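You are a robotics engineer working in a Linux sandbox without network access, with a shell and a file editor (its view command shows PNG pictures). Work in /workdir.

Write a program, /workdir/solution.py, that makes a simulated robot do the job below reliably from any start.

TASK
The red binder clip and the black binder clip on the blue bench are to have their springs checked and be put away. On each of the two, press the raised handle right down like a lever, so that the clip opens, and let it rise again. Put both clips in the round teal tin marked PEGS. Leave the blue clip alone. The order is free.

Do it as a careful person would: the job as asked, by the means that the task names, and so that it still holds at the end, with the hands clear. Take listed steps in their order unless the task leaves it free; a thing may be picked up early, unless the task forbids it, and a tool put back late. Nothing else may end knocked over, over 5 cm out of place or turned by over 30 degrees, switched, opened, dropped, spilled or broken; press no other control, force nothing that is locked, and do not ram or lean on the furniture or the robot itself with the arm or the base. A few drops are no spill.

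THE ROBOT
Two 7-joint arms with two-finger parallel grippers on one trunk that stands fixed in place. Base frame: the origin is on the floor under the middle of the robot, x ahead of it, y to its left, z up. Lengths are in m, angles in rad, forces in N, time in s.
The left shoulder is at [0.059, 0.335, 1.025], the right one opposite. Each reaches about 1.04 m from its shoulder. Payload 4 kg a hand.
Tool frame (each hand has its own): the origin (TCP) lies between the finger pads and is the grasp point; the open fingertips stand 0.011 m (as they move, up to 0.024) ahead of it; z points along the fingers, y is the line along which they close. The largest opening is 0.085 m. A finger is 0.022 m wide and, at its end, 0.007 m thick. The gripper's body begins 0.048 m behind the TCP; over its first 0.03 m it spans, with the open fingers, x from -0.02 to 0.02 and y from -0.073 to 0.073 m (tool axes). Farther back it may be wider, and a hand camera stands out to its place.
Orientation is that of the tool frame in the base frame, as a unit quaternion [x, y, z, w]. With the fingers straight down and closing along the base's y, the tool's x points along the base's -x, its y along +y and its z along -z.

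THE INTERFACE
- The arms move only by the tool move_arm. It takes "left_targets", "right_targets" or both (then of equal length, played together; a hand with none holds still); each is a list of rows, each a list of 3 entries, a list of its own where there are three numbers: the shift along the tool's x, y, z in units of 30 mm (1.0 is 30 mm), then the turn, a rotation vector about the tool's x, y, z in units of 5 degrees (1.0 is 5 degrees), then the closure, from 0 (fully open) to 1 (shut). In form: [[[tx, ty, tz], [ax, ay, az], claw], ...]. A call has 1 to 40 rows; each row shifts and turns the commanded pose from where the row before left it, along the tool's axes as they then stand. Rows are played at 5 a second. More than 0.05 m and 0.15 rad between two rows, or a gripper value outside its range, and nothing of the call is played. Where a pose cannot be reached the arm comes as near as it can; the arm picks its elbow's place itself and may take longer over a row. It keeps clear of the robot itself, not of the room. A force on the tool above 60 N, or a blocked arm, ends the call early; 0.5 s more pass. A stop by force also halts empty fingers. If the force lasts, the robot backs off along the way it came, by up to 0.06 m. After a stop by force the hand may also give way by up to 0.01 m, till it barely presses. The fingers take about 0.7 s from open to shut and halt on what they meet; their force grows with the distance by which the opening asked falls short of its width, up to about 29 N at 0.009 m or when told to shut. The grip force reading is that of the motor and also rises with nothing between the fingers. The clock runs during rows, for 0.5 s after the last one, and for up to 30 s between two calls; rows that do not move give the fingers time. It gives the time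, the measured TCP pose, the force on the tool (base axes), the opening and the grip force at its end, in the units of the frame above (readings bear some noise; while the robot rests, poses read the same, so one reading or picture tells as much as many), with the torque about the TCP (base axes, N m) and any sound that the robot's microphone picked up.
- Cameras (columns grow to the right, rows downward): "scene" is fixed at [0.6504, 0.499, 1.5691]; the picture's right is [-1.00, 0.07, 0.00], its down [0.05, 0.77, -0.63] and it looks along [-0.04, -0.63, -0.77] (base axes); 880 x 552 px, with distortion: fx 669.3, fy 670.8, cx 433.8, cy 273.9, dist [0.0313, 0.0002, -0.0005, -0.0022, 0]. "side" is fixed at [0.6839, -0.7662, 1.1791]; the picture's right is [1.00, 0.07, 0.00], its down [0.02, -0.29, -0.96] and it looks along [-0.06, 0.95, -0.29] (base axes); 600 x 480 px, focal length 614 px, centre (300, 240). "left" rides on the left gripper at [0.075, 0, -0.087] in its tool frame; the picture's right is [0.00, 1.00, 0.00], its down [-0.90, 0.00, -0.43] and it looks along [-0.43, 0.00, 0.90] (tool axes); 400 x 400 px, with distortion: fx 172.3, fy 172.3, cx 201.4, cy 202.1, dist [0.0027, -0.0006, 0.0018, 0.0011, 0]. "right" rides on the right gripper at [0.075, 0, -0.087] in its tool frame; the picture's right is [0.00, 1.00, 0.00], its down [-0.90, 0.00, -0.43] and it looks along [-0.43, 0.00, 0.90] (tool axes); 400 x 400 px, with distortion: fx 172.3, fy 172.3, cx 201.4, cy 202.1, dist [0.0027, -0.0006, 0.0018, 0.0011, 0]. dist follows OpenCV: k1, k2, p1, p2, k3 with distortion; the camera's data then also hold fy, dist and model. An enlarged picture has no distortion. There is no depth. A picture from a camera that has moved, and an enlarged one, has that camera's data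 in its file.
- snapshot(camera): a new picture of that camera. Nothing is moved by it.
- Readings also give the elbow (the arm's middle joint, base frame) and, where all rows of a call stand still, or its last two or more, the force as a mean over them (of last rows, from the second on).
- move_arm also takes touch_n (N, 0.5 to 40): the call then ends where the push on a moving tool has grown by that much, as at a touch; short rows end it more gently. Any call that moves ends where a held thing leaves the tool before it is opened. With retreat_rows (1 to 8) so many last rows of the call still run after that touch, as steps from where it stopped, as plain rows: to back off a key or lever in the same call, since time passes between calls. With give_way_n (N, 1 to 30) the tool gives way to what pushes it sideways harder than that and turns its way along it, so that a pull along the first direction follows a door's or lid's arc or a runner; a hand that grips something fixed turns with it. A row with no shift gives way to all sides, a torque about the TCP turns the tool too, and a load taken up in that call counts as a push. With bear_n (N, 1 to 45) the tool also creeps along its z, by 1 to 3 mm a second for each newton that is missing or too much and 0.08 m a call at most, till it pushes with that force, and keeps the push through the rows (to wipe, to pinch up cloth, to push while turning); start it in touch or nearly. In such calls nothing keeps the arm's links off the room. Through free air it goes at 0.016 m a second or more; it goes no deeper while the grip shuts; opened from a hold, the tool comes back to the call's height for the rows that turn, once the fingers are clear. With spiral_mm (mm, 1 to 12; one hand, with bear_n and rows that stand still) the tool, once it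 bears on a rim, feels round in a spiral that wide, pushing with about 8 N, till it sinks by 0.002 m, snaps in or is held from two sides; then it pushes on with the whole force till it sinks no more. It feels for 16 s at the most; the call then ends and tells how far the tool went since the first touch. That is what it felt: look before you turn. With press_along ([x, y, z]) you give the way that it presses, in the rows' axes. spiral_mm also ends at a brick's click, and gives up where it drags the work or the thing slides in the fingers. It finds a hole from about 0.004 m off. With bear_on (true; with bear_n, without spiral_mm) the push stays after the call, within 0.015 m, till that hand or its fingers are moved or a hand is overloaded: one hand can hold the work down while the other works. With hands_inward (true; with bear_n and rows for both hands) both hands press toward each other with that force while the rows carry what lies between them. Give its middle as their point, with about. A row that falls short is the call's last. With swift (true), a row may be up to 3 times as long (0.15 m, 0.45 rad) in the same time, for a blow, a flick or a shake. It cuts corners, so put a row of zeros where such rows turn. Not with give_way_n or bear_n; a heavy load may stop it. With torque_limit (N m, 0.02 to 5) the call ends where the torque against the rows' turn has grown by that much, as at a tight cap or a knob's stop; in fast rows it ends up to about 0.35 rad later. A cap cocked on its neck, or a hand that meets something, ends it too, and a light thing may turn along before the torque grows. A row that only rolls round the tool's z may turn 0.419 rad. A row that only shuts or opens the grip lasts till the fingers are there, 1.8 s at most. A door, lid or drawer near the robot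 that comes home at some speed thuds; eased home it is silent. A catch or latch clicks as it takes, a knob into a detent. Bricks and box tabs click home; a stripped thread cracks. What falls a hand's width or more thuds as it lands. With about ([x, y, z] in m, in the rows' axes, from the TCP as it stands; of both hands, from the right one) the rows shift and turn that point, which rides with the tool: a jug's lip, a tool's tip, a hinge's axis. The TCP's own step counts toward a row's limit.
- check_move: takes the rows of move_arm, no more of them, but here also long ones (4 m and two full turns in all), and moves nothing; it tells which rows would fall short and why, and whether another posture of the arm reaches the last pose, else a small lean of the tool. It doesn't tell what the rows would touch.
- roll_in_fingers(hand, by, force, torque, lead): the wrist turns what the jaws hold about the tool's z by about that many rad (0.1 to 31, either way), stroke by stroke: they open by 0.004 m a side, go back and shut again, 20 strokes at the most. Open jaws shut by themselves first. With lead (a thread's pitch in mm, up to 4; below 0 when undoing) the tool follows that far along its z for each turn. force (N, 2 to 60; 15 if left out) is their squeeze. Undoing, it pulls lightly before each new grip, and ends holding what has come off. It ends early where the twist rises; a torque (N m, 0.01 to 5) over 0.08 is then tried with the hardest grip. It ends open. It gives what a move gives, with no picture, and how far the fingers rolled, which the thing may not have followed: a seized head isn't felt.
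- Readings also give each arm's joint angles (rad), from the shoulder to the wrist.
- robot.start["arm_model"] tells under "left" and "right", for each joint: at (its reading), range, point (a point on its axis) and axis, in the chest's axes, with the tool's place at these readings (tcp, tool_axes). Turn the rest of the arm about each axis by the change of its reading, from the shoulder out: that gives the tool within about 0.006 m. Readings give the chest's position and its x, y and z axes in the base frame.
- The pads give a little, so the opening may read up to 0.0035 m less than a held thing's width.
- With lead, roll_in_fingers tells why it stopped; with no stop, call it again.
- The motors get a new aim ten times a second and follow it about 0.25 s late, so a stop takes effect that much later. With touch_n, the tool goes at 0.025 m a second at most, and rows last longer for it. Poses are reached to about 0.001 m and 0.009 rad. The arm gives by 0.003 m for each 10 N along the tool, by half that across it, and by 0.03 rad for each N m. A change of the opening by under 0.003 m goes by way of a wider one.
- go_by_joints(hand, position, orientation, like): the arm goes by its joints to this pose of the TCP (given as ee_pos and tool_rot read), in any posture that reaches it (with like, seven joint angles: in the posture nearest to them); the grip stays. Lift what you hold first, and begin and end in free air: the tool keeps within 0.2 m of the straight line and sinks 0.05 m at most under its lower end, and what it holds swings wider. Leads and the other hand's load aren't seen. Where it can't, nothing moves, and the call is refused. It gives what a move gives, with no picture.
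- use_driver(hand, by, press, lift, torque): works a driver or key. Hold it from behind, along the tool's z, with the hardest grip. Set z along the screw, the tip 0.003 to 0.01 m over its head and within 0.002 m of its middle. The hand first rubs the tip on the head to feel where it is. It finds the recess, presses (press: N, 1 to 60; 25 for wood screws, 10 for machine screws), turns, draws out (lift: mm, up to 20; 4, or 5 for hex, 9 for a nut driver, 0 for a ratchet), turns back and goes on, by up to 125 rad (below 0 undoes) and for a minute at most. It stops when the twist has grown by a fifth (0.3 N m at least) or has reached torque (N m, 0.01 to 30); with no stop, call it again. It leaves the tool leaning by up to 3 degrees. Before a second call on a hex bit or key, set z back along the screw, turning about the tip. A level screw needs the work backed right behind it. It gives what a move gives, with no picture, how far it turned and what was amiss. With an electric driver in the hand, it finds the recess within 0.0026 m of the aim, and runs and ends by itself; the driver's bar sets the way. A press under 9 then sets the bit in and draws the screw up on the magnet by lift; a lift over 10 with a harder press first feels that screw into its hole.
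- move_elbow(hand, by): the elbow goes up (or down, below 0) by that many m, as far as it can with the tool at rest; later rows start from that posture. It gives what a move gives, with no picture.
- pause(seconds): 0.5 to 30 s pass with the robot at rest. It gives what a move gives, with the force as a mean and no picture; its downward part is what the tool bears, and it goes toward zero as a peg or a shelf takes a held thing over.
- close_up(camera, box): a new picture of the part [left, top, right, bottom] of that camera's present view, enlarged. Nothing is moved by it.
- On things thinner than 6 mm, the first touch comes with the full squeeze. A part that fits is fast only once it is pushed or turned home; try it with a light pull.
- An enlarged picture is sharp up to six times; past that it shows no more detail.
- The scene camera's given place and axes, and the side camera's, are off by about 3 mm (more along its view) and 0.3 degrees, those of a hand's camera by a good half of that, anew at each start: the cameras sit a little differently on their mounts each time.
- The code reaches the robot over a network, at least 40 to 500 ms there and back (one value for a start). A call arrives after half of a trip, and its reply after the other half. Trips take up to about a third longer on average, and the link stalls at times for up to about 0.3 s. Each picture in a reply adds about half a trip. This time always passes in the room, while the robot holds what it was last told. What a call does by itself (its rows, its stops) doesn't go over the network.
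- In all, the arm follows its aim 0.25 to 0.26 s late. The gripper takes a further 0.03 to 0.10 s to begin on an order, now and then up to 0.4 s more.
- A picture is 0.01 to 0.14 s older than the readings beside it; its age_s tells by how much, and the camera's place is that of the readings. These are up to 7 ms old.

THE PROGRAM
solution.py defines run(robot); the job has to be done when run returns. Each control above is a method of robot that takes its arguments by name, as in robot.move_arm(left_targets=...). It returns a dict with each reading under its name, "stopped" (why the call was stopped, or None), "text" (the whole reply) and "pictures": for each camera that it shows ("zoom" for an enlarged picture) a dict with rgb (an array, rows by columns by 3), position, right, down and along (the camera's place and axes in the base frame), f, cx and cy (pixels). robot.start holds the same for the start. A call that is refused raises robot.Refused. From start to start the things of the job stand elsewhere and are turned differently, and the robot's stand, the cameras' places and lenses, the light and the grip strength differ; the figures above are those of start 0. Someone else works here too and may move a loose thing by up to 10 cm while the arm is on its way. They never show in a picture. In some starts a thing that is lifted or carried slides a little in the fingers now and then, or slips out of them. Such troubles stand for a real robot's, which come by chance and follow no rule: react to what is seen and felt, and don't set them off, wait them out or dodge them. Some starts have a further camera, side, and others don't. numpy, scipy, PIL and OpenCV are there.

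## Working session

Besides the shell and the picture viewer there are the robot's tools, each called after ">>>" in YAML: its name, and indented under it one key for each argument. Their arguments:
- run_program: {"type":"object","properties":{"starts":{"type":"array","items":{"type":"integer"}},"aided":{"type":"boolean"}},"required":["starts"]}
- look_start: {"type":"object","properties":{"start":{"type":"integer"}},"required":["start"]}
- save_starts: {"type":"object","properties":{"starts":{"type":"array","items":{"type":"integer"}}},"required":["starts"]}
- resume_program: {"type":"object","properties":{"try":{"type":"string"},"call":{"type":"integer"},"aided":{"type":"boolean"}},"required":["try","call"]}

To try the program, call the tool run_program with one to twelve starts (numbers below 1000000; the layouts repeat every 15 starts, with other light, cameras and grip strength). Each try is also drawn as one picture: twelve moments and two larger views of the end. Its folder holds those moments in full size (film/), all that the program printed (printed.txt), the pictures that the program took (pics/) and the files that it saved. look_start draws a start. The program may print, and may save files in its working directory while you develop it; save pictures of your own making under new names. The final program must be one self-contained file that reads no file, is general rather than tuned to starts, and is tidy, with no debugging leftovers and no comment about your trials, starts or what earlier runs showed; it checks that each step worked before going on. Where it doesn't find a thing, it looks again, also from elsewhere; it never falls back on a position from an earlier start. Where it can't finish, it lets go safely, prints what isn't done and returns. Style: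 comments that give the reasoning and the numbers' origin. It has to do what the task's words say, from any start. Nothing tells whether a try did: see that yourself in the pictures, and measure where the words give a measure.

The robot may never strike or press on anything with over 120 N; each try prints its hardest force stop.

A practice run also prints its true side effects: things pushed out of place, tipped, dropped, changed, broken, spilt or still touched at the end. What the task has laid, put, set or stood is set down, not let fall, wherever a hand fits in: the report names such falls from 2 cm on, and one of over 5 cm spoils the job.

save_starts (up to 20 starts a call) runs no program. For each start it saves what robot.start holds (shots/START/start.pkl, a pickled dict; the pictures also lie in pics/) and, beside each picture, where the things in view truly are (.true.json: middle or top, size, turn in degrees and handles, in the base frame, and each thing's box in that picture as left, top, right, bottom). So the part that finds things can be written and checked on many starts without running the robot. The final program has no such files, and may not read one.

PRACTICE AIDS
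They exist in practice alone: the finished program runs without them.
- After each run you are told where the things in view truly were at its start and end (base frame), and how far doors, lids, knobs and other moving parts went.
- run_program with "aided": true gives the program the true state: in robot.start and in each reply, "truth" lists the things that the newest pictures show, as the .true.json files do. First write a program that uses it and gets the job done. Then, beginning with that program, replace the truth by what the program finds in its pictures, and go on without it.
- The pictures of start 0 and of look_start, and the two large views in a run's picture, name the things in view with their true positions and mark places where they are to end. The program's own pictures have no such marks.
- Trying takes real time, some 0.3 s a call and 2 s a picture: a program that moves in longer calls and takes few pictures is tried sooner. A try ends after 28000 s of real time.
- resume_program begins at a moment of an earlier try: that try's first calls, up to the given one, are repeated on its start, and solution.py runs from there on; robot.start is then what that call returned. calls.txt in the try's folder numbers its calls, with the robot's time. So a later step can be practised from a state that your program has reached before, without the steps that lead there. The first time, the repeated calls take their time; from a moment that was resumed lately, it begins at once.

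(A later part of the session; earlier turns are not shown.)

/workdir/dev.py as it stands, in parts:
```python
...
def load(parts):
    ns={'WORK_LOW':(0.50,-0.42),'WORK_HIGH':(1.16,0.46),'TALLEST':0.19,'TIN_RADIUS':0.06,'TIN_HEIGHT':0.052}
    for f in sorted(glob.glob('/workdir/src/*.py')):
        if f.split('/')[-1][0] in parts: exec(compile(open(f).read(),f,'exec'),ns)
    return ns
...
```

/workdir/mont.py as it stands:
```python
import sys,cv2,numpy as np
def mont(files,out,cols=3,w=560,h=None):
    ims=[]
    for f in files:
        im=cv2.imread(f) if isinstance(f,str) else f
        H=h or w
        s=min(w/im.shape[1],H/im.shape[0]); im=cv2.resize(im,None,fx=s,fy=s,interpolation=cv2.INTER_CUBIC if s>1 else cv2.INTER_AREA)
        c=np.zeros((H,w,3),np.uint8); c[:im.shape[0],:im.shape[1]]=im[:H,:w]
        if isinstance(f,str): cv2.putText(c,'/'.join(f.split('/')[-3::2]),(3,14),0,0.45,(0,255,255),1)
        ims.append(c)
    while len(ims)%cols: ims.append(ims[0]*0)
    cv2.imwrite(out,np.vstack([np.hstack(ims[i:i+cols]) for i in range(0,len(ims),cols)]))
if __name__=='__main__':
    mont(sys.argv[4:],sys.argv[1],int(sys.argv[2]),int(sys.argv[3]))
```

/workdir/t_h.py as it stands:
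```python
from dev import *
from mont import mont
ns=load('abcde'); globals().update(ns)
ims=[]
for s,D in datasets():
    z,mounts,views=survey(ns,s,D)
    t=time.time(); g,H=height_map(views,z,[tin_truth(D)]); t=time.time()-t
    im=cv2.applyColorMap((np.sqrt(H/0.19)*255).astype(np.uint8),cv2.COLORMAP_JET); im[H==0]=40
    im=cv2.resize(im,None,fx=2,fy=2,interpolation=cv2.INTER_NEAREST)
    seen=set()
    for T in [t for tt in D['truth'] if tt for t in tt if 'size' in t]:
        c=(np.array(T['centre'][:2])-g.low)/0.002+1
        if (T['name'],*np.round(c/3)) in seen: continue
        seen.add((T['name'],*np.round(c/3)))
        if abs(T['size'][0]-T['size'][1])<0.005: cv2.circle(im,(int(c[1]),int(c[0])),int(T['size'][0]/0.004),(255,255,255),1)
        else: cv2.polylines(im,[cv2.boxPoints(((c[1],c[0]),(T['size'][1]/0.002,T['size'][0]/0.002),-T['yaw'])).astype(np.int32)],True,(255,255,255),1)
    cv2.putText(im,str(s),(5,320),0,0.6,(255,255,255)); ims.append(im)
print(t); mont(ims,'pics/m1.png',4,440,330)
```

>>> run_program:
  starts: [18,22,26,15,29,23,25,27]
  aided: true

```text
start 18: the program ran to its end; ended at 45 s after 36 calls; force stops 0; side effects: none; picture: runs/010_start18/film.png
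truly, at the start (base frame, m): red binder clip handle middle [0.758, 0.211, 0.772], turned to -0.0 degrees (shut 0.0, open 32.0); black binder clip handle middle [0.766, -0.081, 0.772], turned to -0.0 degrees (shut 0.0, open 32.0); binder clip middle [0.768, 0.21, 0.772], turned -102.0 degrees; peg tin middle [0.982, 0.103, 0.786], turned -77.0 degrees; binder clip middle [0.774, -0.089, 0.772], turned -138.0 degrees; blue binder clip handle middle [0.644, -0.001, 0.772], turned to -0.0 degrees (shut 0.0, open 32.0); binder clip middle [0.654, -0.001, 0.772], turned -90.0 degrees; black fabric weight middle [0.662, 0.34, 0.766], turned -85.0 degrees; lining roll middle [0.635, 0.537, 0.895], turned 50.0 degrees
truly, at the end (base frame, m): red binder clip handle middle [0.758, 0.211, 0.772], turned to -0.0 degrees (shut 0.0, open 32.0); black binder clip handle middle [0.766, -0.081, 0.772], turned to -0.0 degrees (shut 0.0, open 32.0); binder clip middle [0.768, 0.21, 0.772], turned -102.0 degrees; peg tin middle [0.982, 0.103, 0.786], turned -77.0 degrees; binder clip middle [0.774, -0.089, 0.772], turned -138.0 degrees; lining roll middle [0.635, 0.537, 0.895], turned 50.0 degrees; lining roll middle [0.612, 0.603, 0.915], turned -20.0 degrees; black fabric weight middle [0.662, 0.34, 0.766], turned -85.0 degrees; pin tin lid middle [0.776, 0.369, 0.867], turned to -0.0 degrees (shut 0.0, open 120.0); ribbon roll middle [0.712, 0.278, 0.774], turned -90.0 degrees; nozzle cap middle [0.815, 0.3, 0.898], turned -112.0 degrees; glue nozzle middle [0.815, 0.3, 0.886], turned -112.0 degrees; pin tin middle [0.78, 0.368, 0.814], turned -105.0 degrees; lid middle [0.84, 0.242, 0.923], turned -115.0 degrees; floral fabric piece middle [0.761, -0.424, 0.773]; spare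 glue bottle middle [0.815, 0.3, 0.818], turned -112.0 degrees
truly, parts that move: red binder clip handle turns from 0 (shut) to 32 (open) degrees: -0 at the start, -0 to -0 on the way, -0 at the end; black binder clip handle turns from 0 (shut) to 32 (open) degrees: -0 at the start, -0 to -0 on the way, -0 at the end; blue binder clip handle turns from 0 (shut) to 32 (open) degrees: -0 at the start, -0 to -0 on the way, -0 at the end; pin tin lid turns from 0 (shut) to 120 (open) degrees: -0 at the start, -0 to -0 on the way, -0 at the end

start 22: the program ran to its end; ended at 49 s after 36 calls; force stops 0; side effects: none; picture: runs/010_start22/film.png
truly, at the start (base frame, m): red binder clip handle middle [0.782, 0.24, 0.772], turned to -0.0 degrees (shut 0.0, open 32.0); black binder clip handle middle [0.671, -0.053, 0.772], turned to -0.0 degrees (shut 0.0, open 32.0); binder clip middle [0.778, 0.23, 0.772], turned 155.0 degrees; peg tin middle [0.723, 0.079, 0.786], turned 103.0 degrees; binder clip middle [0.677, -0.045, 0.772], turned -38.0 degrees; blue binder clip handle middle [0.594, 0.049, 0.772], turned to -0.0 degrees (shut 0.0, open 32.0); binder clip middle [0.604, 0.049, 0.772], turned -90.0 degrees; lid middle [0.79, 0.292, 0.923], turned -115.0 degrees; nozzle cap middle [0.765, 0.35, 0.898], turned -112.0 degrees
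truly, at the end (base frame, m): red binder clip handle middle [0.782, 0.24, 0.772], turned to -0.0 degrees (shut 0.0, open 32.0); black binder clip handle middle [0.671, -0.053, 0.772], turned to -0.0 degrees (shut 0.0, open 32.0); binder clip middle [0.778, 0.23, 0.772], turned 155.0 degrees; peg tin middle [0.723, 0.079, 0.786], turned 103.0 degrees; binder clip middle [0.677, -0.045, 0.772], turned -38.0 degrees; lining roll middle [0.585, 0.587, 0.895], turned 50.0 degrees; black fabric weight middle [0.612, 0.39, 0.766], turned -85.0 degrees; pin tin lid middle [0.726, 0.419, 0.867], turned to -0.0 degrees (shut 0.0, open 120.0); ribbon roll middle [0.662, 0.328, 0.774], turned -90.0 degrees; nozzle cap middle [0.765, 0.35, 0.898], turned -112.0 degrees; glue nozzle middle [0.765, 0.35, 0.886], turned -112.0 degrees; lid middle [0.79, 0.292, 0.923], turned -115.0 degrees; lining roll middle [0.562, 0.653, 0.915], turned -20.0 degrees; pin tin middle [0.73, 0.418, 0.814], turned -105.0 degrees; floral fabric piece middle [0.711, -0.374, 0.773]; spare glue bottle middle [0.765, 0.35, 0.818], turned -112.0 degrees
truly, parts that move: red binder clip handle turns from 0 (shut) to 32 (open) degrees: -0 at the start, -0 to -0 on the way, -0 at the end; black binder clip handle turns from 0 (shut) to 32 (open) degrees: -0 at the start, -0 to -0 on the way, -0 at the end; blue binder clip handle turns from 0 (shut) to 32 (open) degrees: -0 at the start, -0 to -0 on the way, -0 at the end; small spray bottle trigger turns from 0 (shut) to 20 (open) degrees: -0 at the start, -0 to -0 on the way, -0 at the end; pin tin lid turns from 0 (shut) to 120 (open) degrees: -0 at the start, -0 to -0 on the way, -0 at the end

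start 26: the program ran to its end; ended at 49 s after 36 calls; force stops 0; side effects: none; picture: runs/010_start26/film.png
truly, at the start (base frame, m): red binder clip handle middle [0.711, 0.25, 0.772], turned to -0.0 degrees (shut 0.0, open 32.0); black binder clip handle middle [0.734, -0.091, 0.772], turned to -0.0 degrees (shut 0.0, open 32.0); binder clip middle [0.721, 0.249, 0.772], turned -96.0 degrees; peg tin middle [0.815, 0.024, 0.786], turned -78.0 degrees; binder clip middle [0.724, -0.091, 0.772], turned 87.0 degrees; black fabric weight middle [0.662, 0.39, 0.766], turned -85.0 degrees; ribbon roll middle [0.712, 0.328, 0.774], turned -90.0 degrees; nozzle cap middle [0.815, 0.35, 0.898], turned -112.0 degrees; pin tin lid middle [0.776, 0.419, 0.867], turned to -0.0 degrees (shut 0.0, open 120.0); lid middle [0.84, 0.292, 0.923], turned -115.0 degrees; lining roll middle [0.635, 0.587, 0.895], turned 50.0 degrees; glue nozzle middle [0.815, 0.35, 0.886], turned -112.0 degrees; blue binder clip handle middle [0.644, 0.049, 0.772], turned to -0.0 degrees (shut 0.0, open 32.0); binder clip middle [0.654, 0.049, 0.772], turned -90.0 degrees; pin tin middle [0.78, 0.418, 0.814], turned -105.0 degrees; spare glue bottle middle [0.815, 0.35, 0.818], turned -112.0 degrees
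truly, at the end (base frame, m): red binder clip handle middle [0.711, 0.25, 0.772], turned to -0.0 degrees (shut 0.0, open 32.0); black binder clip handle middle [0.734, -0.091, 0.772], turned to -0.0 degrees (shut 0.0, open 32.0); binder clip middle [0.721, 0.249, 0.772], turned -96.0 degrees; peg tin middle [0.815, 0.024, 0.786], turned -78.0 degrees; binder clip middle [0.724, -0.091, 0.772], turned 87.0 degrees; lining roll middle [0.635, 0.587, 0.895], turned 50.0 degrees; black fabric weight middle [0.662, 0.39, 0.766], turned -85.0 degrees; ribbon roll middle [0.712, 0.328, 0.774], turned -90.0 degrees; pin tin lid middle [0.776, 0.419, 0.867], turned to -0.0 degrees (shut 0.0, open 120.0); lining roll middle [0.612, 0.653, 0.915], turned -20.0 degrees; nozzle cap middle [0.815, 0.35, 0.898], turned -112.0 degrees; glue nozzle middle [0.815, 0.35, 0.886], turned -112.0 degrees; lid middle [0.84, 0.292, 0.923], turned -115.0 degrees; pin tin middle [0.78, 0.418, 0.814], turned -105.0 degrees; floral fabric piece middle [0.761, -0.374, 0.773]; spare glue bottle middle [0.815, 0.35, 0.818], turned -112.0 degrees
truly, parts that move: red binder clip handle turns from 0 (shut) to 32 (open) degrees: -0 at the start, -0 to -0 on the way, -0 at the end; black binder clip handle turns from 0 (shut) to 32 (open) degrees: -0 at the start, -0 to -0 on the way, -0 at the end; pin tin lid turns from 0 (shut) to 120 (open) degrees: -0 at the start, -0 to -0 on the way, -0 at the end; blue binder clip handle turns from 0 (shut) to 32 (open) degrees: -0 at the start, -0 to -0 on the way, -0 at the end

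start 15: the program ran to its end; ended at 57 s after 36 calls; force stops 0; side effects: none; picture: runs/010_start15/film.png
truly, at the start (base frame, m): red binder clip handle middle [0.74, 0.174, 0.772], turned to -0.0 degrees (shut 0.0, open 32.0); black binder clip handle middle [0.65, -0.09, 0.772], turned to -0.0 degrees (shut 0.0, open 32.0); binder clip middle [0.735, 0.164, 0.772], turned 149.0 degrees; peg tin middle [0.841, -0.037, 0.786], turned 158.0 degrees; binder clip middle [0.657, -0.098, 0.772], turned -141.0 degrees; nozzle cap middle [0.765, 0.3, 0.898], turned -112.0 degrees; lid middle [0.79, 0.242, 0.923], turned -115.0 degrees; ribbon roll middle [0.662, 0.278, 0.774], turned -90.0 degrees; black fabric weight middle [0.612, 0.34, 0.766], turned -85.0 degrees; pin tin lid middle [0.726, 0.369, 0.867], turned to -0.0 degrees (shut 0.0, open 120.0); glue nozzle middle [0.765, 0.3, 0.886], turned -112.0 degrees; lining roll middle [0.585, 0.537, 0.895], turned 50.0 degrees; pin tin middle [0.73, 0.368, 0.814], turned -105.0 degrees; stiffener bottle middle [0.79, 0.242, 0.844], turned -115.0 degrees; spare glue bottle middle [0.765, 0.3, 0.818], turned -112.0 degrees; blue binder clip handle middle [0.594, -0.001, 0.772], turned to -0.0 degrees (shut 0.0, open 32.0)
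truly, at the end (base frame, m): red binder clip handle middle [0.74, 0.174, 0.772], turned to -0.0 degrees (shut 0.0, open 32.0); black binder clip handle middle [0.65, -0.09, 0.772], turned to -0.0 degrees (shut 0.0, open 32.0); binder clip middle [0.735, 0.164, 0.772], turned 149.0 degrees; peg tin middle [0.841, -0.037, 0.786], turned 158.0 degrees; binder clip middle [0.657, -0.098, 0.772], turned -141.0 degrees; lining roll middle [0.585, 0.537, 0.895], turned 50.0 degrees; lining roll middle [0.562, 0.603, 0.915], turned -20.0 degrees; black fabric weight middle [0.612, 0.34, 0.766], turned -85.0 degrees; pin tin lid middle [0.726, 0.369, 0.867], turned to -0.0 degrees (shut 0.0, open 120.0); ribbon roll middle [0.662, 0.278, 0.774], turned -90.0 degrees; nozzle cap middle [0.765, 0.3, 0.898], turned -112.0 degrees; glue nozzle middle [0.765, 0.3, 0.886], turned -112.0 degrees; pin tin middle [0.73, 0.368, 0.814], turned -105.0 degrees; lid middle [0.79, 0.242, 0.923], turned -115.0 degrees; floral fabric piece middle [0.711, -0.424, 0.773]; spare glue bottle middle [0.765, 0.3, 0.818], turned -112.0 degrees
truly, parts that move: red binder clip handle turns from 0 (shut) to 32 (open) degrees: -0 at the start, -0 to -0 on the way, -0 at the end; black binder clip handle turns from 0 (shut) to 32 (open) degrees: -0 at the start, -0 to -0 on the way, -0 at the end; pin tin lid turns from 0 (shut) to 120 (open) degrees: -0 at the start, -0 to -0 on the way, -0 at the end; blue binder clip handle turns from 0 (shut) to 32 (open) degrees: -0 at the start, -0 to -0 on the way, -0 at the end

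start 29: the program ran to its end; ended at 51 s after 36 calls; force stops 0; side effects: none; picture: runs/010_start29/film.png
truly, at the start (base frame, m): red binder clip handle middle [0.754, -0.001, 0.772], turned to -0.0 degrees (shut 0.0, open 32.0); black binder clip handle middle [0.755, -0.101, 0.772], turned to -0.0 degrees (shut 0.0, open 32.0); binder clip middle [0.755, 0.009, 0.772], turned -5.0 degrees; peg tin middle [0.954, -0.029, 0.786], turned 83.0 degrees; binder clip middle [0.765, -0.1, 0.772], turned -89.0 degrees; blue binder clip handle middle [0.694, -0.051, 0.772], turned to -0.0 degrees (shut 0.0, open 32.0); binder clip middle [0.704, -0.051, 0.772], turned -90.0 degrees
truly, at the end (base frame, m): red binder clip handle middle [0.754, -0.001, 0.772], turned to -0.0 degrees (shut 0.0, open 32.0); black binder clip handle middle [0.755, -0.101, 0.772], turned to -0.0 degrees (shut 0.0, open 32.0); binder clip middle [0.755, 0.009, 0.772], turned -5.0 degrees; peg tin middle [0.954, -0.029, 0.786], turned 83.0 degrees; binder clip middle [0.765, -0.1, 0.772], turned -89.0 degrees; lining roll middle [0.685, 0.487, 0.895], turned 50.0 degrees; lining roll middle [0.662, 0.553, 0.915], turned -20.0 degrees; black fabric weight middle [0.712, 0.29, 0.766], turned -85.0 degrees; pin tin lid middle [0.826, 0.319, 0.867], turned to -0.0 degrees (shut 0.0, open 120.0); ribbon roll middle [0.762, 0.228, 0.774], turned -90.0 degrees
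truly, parts that move: red binder clip handle turns from 0 (shut) to 32 (open) degrees: -0 at the start, -0 to -0 on the way, -0 at the end; black binder clip handle turns from 0 (shut) to 32 (open) degrees: -0 at the start, -0 to -0 on the way, -0 at the end; blue binder clip handle turns from 0 (shut) to 32 (open) degrees: -0 at the start, -0 to -0 on the way, -0 at the end; pin tin lid turns from 0 (shut) to 120 (open) degrees: -0 at the start, -0 to -0 on the way, -0 at the end

start 23: the program ran to its end; ended at 46 s after 36 calls; force stops 0; side effects: none; picture: runs/010_start23/film.png
truly, at the start (base frame, m): red binder clip handle middle [0.708, 0.144, 0.772], turned to -0.0 degrees (shut 0.0, open 32.0); black binder clip handle middle [0.717, -0.117, 0.772], turned to -0.0 degrees (shut 0.0, open 32.0); binder clip middle [0.714, 0.153, 0.772], turned -35.0 degrees; peg tin middle [0.848, -0.042, 0.786], turned -101.0 degrees; binder clip middle [0.71, -0.125, 0.772], turned 137.0 degrees; blue binder clip handle middle [0.644, -0.001, 0.772], turned to -0.0 degrees (shut 0.0, open 32.0); binder clip middle [0.654, -0.001, 0.772], turned -90.0 degrees
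truly, at the end (base frame, m): red binder clip handle middle [0.708, 0.144, 0.772], turned to -0.0 degrees (shut 0.0, open 32.0); black binder clip handle middle [0.717, -0.117, 0.772], turned to -0.0 degrees (shut 0.0, open 32.0); binder clip middle [0.714, 0.153, 0.772], turned -35.0 degrees; peg tin middle [0.848, -0.042, 0.786], turned -101.0 degrees; binder clip middle [0.71, -0.125, 0.772], turned 137.0 degrees; lining roll middle [0.635, 0.537, 0.895], turned 50.0 degrees; lining roll middle [0.612, 0.603, 0.915], turned -20.0 degrees; black fabric weight middle [0.662, 0.34, 0.766], turned -85.0 degrees; pin tin lid middle [0.776, 0.369, 0.867], turned to -0.0 degrees (shut 0.0, open 120.0); ribbon roll middle [0.712, 0.278, 0.774], turned -90.0 degrees; nozzle cap middle [0.815, 0.3, 0.898], turned -112.0 degrees; glue nozzle middle [0.815, 0.3, 0.886], turned -112.0 degrees; pin tin middle [0.78, 0.368, 0.814], turned -105.0 degrees; lid middle [0.84, 0.242, 0.923], turned -115.0 degrees; floral fabric piece middle [0.761, -0.424, 0.773]; spare glue bottle middle [0.815, 0.3, 0.818], turned -112.0 degrees
truly, parts that move: red binder clip handle turns from 0 (shut) to 32 (open) degrees: -0 at the start, -0 to -0 on the way, -0 at the end; black binder clip handle turns from 0 (shut) to 32 (open) degrees: -0 at the start, -0 to -0 on the way, -0 at the end; blue binder clip handle turns from 0 (shut) to 32 (open) degrees: -0 at the start, -0 to -0 on the way, -0 at the end; pin tin lid turns from 0 (shut) to 120 (open) degrees: -0 at the start, -0 to -0 on the way, -0 at the end

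start 25: the program ran to its end; ended at 48 s after 36 calls; force stops 0; side effects: none; picture: runs/010_start25/film.png
truly, at the start (base frame, m): red binder clip handle middle [0.773, 0.163, 0.772], turned to -0.0 degrees (shut 0.0, open 32.0); black binder clip handle middle [0.74, -0.103, 0.772], turned to -0.0 degrees (shut 0.0, open 32.0); binder clip middle [0.779, 0.154, 0.772], turned -151.0 degrees; peg tin middle [0.916, 0.096, 0.786], turned 156.0 degrees; binder clip middle [0.733, -0.096, 0.772], turned 41.0 degrees; blue binder clip handle middle [0.644, -0.001, 0.772], turned to -0.0 degrees (shut 0.0, open 32.0); binder clip middle [0.654, -0.001, 0.772], turned -90.0 degrees; black fabric weight middle [0.662, 0.34, 0.766], turned -85.0 degrees; ribbon roll middle [0.712, 0.278, 0.774], turned -90.0 degrees; lining roll middle [0.635, 0.537, 0.895], turned 50.0 degrees
truly, at the end (base frame, m): red binder clip handle middle [0.773, 0.163, 0.772], turned to -0.0 degrees (shut 0.0, open 32.0); black binder clip handle middle [0.74, -0.103, 0.772], turned to -0.0 degrees (shut 0.0, open 32.0); binder clip middle [0.779, 0.154, 0.772], turned -151.0 degrees; peg tin middle [0.916, 0.096, 0.786], turned 156.0 degrees; binder clip middle [0.733, -0.096, 0.772], turned 41.0 degrees; lining roll middle [0.635, 0.537, 0.895], turned 50.0 degrees; lining roll middle [0.612, 0.603, 0.915], turned -20.0 degrees; black fabric weight middle [0.662, 0.34, 0.766], turned -85.0 degrees; pin tin lid middle [0.776, 0.369, 0.867], turned to -0.0 degrees (shut 0.0, open 120.0); ribbon roll middle [0.712, 0.278, 0.774], turned -90.0 degrees; nozzle cap middle [0.815, 0.3, 0.898], turned -112.0 degrees; glue nozzle middle [0.815, 0.3, 0.886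], turned -112.0 degrees; pin tin middle [0.78, 0.368, 0.814], turned -105.0 degrees; lid middle [0.84, 0.242, 0.923], turned -115.0 degrees; floral fabric piece middle [0.761, -0.424, 0.773]; spare glue bottle middle [0.815, 0.3, 0.818], turned -112.0 degrees
truly, parts that move: red binder clip handle turns from 0 (shut) to 32 (open) degrees: -0 at the start, -0 to -0 on the way, -0 at the end; black binder clip handle turns from 0 (shut) to 32 (open) degrees: -0 at the start, -0 to -0 on the way, -0 at the end; blue binder clip handle turns from 0 (shut) to 32 (open) degrees: -0 at the start, -0 to -0 on the way, -0 at the end; pin tin lid turns from 0 (shut) to 120 (open) degrees: -0 at the start, -0 to -0 on the way, -0 at the end

start 27: the program ran to its end; ended at 50 s after 36 calls; force stops 0; side effects: none; picture: runs/010_start27/film.png
truly, at the start (base frame, m): red binder clip handle middle [0.897, 0.071, 0.772], turned to -0.0 degrees (shut 0.0, open 32.0); black binder clip handle middle [0.904, -0.155, 0.772], turned to -0.0 degrees (shut 0.0, open 32.0); binder clip middle [0.898, 0.061, 0.772], turned -174.0 degrees; peg tin middle [0.951, -0.045, 0.786], turned -84.0 degrees; binder clip middle [0.894, -0.158, 0.772], turned 103.0 degrees; lining roll middle [0.685, 0.487, 0.895], turned 50.0 degrees; black fabric weight middle [0.712, 0.29, 0.766], turned -85.0 degrees; ribbon roll middle [0.762, 0.228, 0.774], turned -90.0 degrees; pin tin lid middle [0.826, 0.319, 0.867], turned to -0.0 degrees (shut 0.0, open 120.0); lining roll middle [0.662, 0.553, 0.915], turned -20.0 degrees; nozzle cap middle [0.865, 0.25, 0.898], turned -112.0 degrees; glue nozzle middle [0.865, 0.25, 0.886], turned -112.0 degrees; lid middle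 [0.89, 0.192, 0.923], turned -115.0 degrees; pin tin middle [0.83, 0.318, 0.814], turned -105.0 degrees; blue binder clip handle middle [0.694, -0.051, 0.772], turned to -0.0 degrees (shut 0.0, open 32.0); spare glue bottle middle [0.865, 0.25, 0.818], turned -112.0 degrees
truly, at the end (base frame, m): red binder clip handle middle [0.897, 0.071, 0.772], turned to -0.0 degrees (shut 0.0, open 32.0); black binder clip handle middle [0.904, -0.155, 0.772], turned to -0.0 degrees (shut 0.0, open 32.0); binder clip middle [0.898, 0.061, 0.772], turned -174.0 degrees; peg tin middle [0.951, -0.045, 0.786], turned -84.0 degrees; binder clip middle [0.894, -0.158, 0.772], turned 103.0 degrees; lining roll middle [0.685, 0.487, 0.895], turned 50.0 degrees; lining roll middle [0.662, 0.553, 0.915], turned -20.0 degrees; black fabric weight middle [0.712, 0.29, 0.766], turned -85.0 degrees; pin tin lid middle [0.826, 0.319, 0.867], turned to -0.0 degrees (shut 0.0, open 120.0); ribbon roll middle [0.762, 0.228, 0.774], turned -90.0 degrees
truly, parts that move: red binder clip handle turns from 0 (shut) to 32 (open) degrees: -0 at the start, -0 to -0 on the way, -0 at the end; black binder clip handle turns from 0 (shut) to 32 (open) degrees: -0 at the start, -0 to -0 on the way, -0 at the end; pin tin lid turns from 0 (shut) to 120 (open) degrees: -0 at the start, -0 to -0 on the way, -0 at the end; blue binder clip handle turns from 0 (shut) to 32 (open) degrees: -0 at the start, -0 to -0 on the way, -0 at the end
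```

```bash
cd /workdir; cat runs/010_start26/log.txt | cut -c1-150 | grep -v "^\(time\|left_\|right_\|chest\)" | head -24; cat >> dev.py <<'EOF'
def surveys(ns,starts=None):
    import os
    for f in sorted(glob.glob('/workdir/runs/010_*/data.pkl')):
        s=int(f.split('start')[1].split('/')[0])
        if starts and s not in starts: continue
        D=pickle.load(open(f,'rb')); V=ns['View']; cf=f.replace('data','cal')
        z,mounts=pickle.load(open(cf,'rb')) if os.path.exists(cf) else (None,{k:np.zeros(6) for k in ('left','right','scene')})
        views=[V('scene',D['start']['scene'],mounts['scene'])]+[V(side,p,mounts[side]) for side,T,p in D['survey']]
        if z is None:
            t=time.time(); z=ns['calibrate'](views,mounts,0.76); print(s,'z %.4f t %.1f'%(z,time.time()-t)); pickle.dump((z,mounts),open(cf,'wb'))
        yield s,D,z,mounts,views
EOF
sed -i 's/for s,D in datasets():/for s,D,z,mounts,views in surveys(ns):/; /z,mounts,views=survey/d' t_h.py; python3 t_h.py
```

```text
right [ 0.6 -0.1  1. ] [0.0006 0.0046] [0.368, 0.637, -0.058, 1.112, 0.031, 1.306, 1.676] None
right [ 0.58 -0.3   1.  ] [0.0015 0.0063] [0.182, 0.541, 0.218, 1.278, -0.113, 1.339, 1.075] None
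right [ 0.57 -0.08  1.  ] [0.0015 0.0045] [0.672, 0.63, 0.426, 1.161, -0.26, 1.344, -0.278] None
right [ 0.68 -0.07  1.  ] [0.0023 0.005 ] [0.527, 0.855, 0.396, 0.724, -0.316, 1.466, -0.271] None
right [ 0.68 -0.3   1.  ] [0.0029 0.0094] [0.223, 0.738, 0.417, 0.951, -0.288, 1.405, 0.119] None
right [ 0.79 -0.28  1.  ] [0.0013 0.0071] [0.188, 0.878, 0.387, 0.716, -0.346, 1.278, 0.07] None
right [ 0.79 -0.1   1.  ] [0.0027 0.0069] [0.417, 0.937, 0.419, 0.613, -0.379, 1.253, -0.176] None
right [ 0.72 -0.18  1.  ] [0.0024 0.0078] [0.414, 0.845, 0.55, 0.798, -0.438, 1.401, -0.904] None
right [ 0.45 -0.33  1.05] [0.0015 0.0066] [0.361, 0.213, 0.454, 1.618, -0.093, 1.339, 0.106] None
left [0.6 0.1 1. ] [0.0029 0.0043] [0.382, 0.644, -0.04, 1.098, 0.021, 1.314, 1.677] None
left [0.58 0.3  1.  ] [0.0023 0.0048] [0.182, 0.536, 0.227, 1.293, -0.122, 1.325, 1.089] None
left [0.57 0.08 1.  ] [0.0007 0.0041] [0.677, 0.635, 0.435, 1.148, -0.262, 1.358, -0.278] None
left [0.68 0.07 1.  ] [0.0017 0.0084] [0.522, 0.859, 0.401, 0.723, -0.325, 1.47, -0.26] None
left [0.68 0.3  1.  ] [0.002  0.0094] [0.227, 0.731, 0.417, 0.97, -0.293, 1.395, 0.119] None
left [0.79 0.28 1.  ] [0.0041 0.0047] [0.183, 0.895, 0.391, 0.682, -0.344, 1.295, 0.066] None
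left [0.79 0.1  1.  ] [0.0028 0.0027] [0.422, 0.925, 0.407, 0.642, -0.374, 1.234, -0.175] None
left [0.72 0.18 1.  ] [0.0014 0.0066] [0.412, 0.841, 0.545, 0.787, -0.429, 1.414, -0.909] None
left [0.45 0.33 1.05] [0.0008 0.004 ] [0.358, 0.208, 0.45, 1.627, -0.089, 1.328, 0.106] None
15 z 0.7612 t 7.2
18 z 0.7591 t 6.4
22 z 0.7622 t 6.5
23 z 0.7605 t 8.4
25 z 0.7633 t 5.7
26 z 0.7599 t 4.5
27 z 0.7589 t 4.5
29 z 0.7594 t 5.2
3.184807062149048
```

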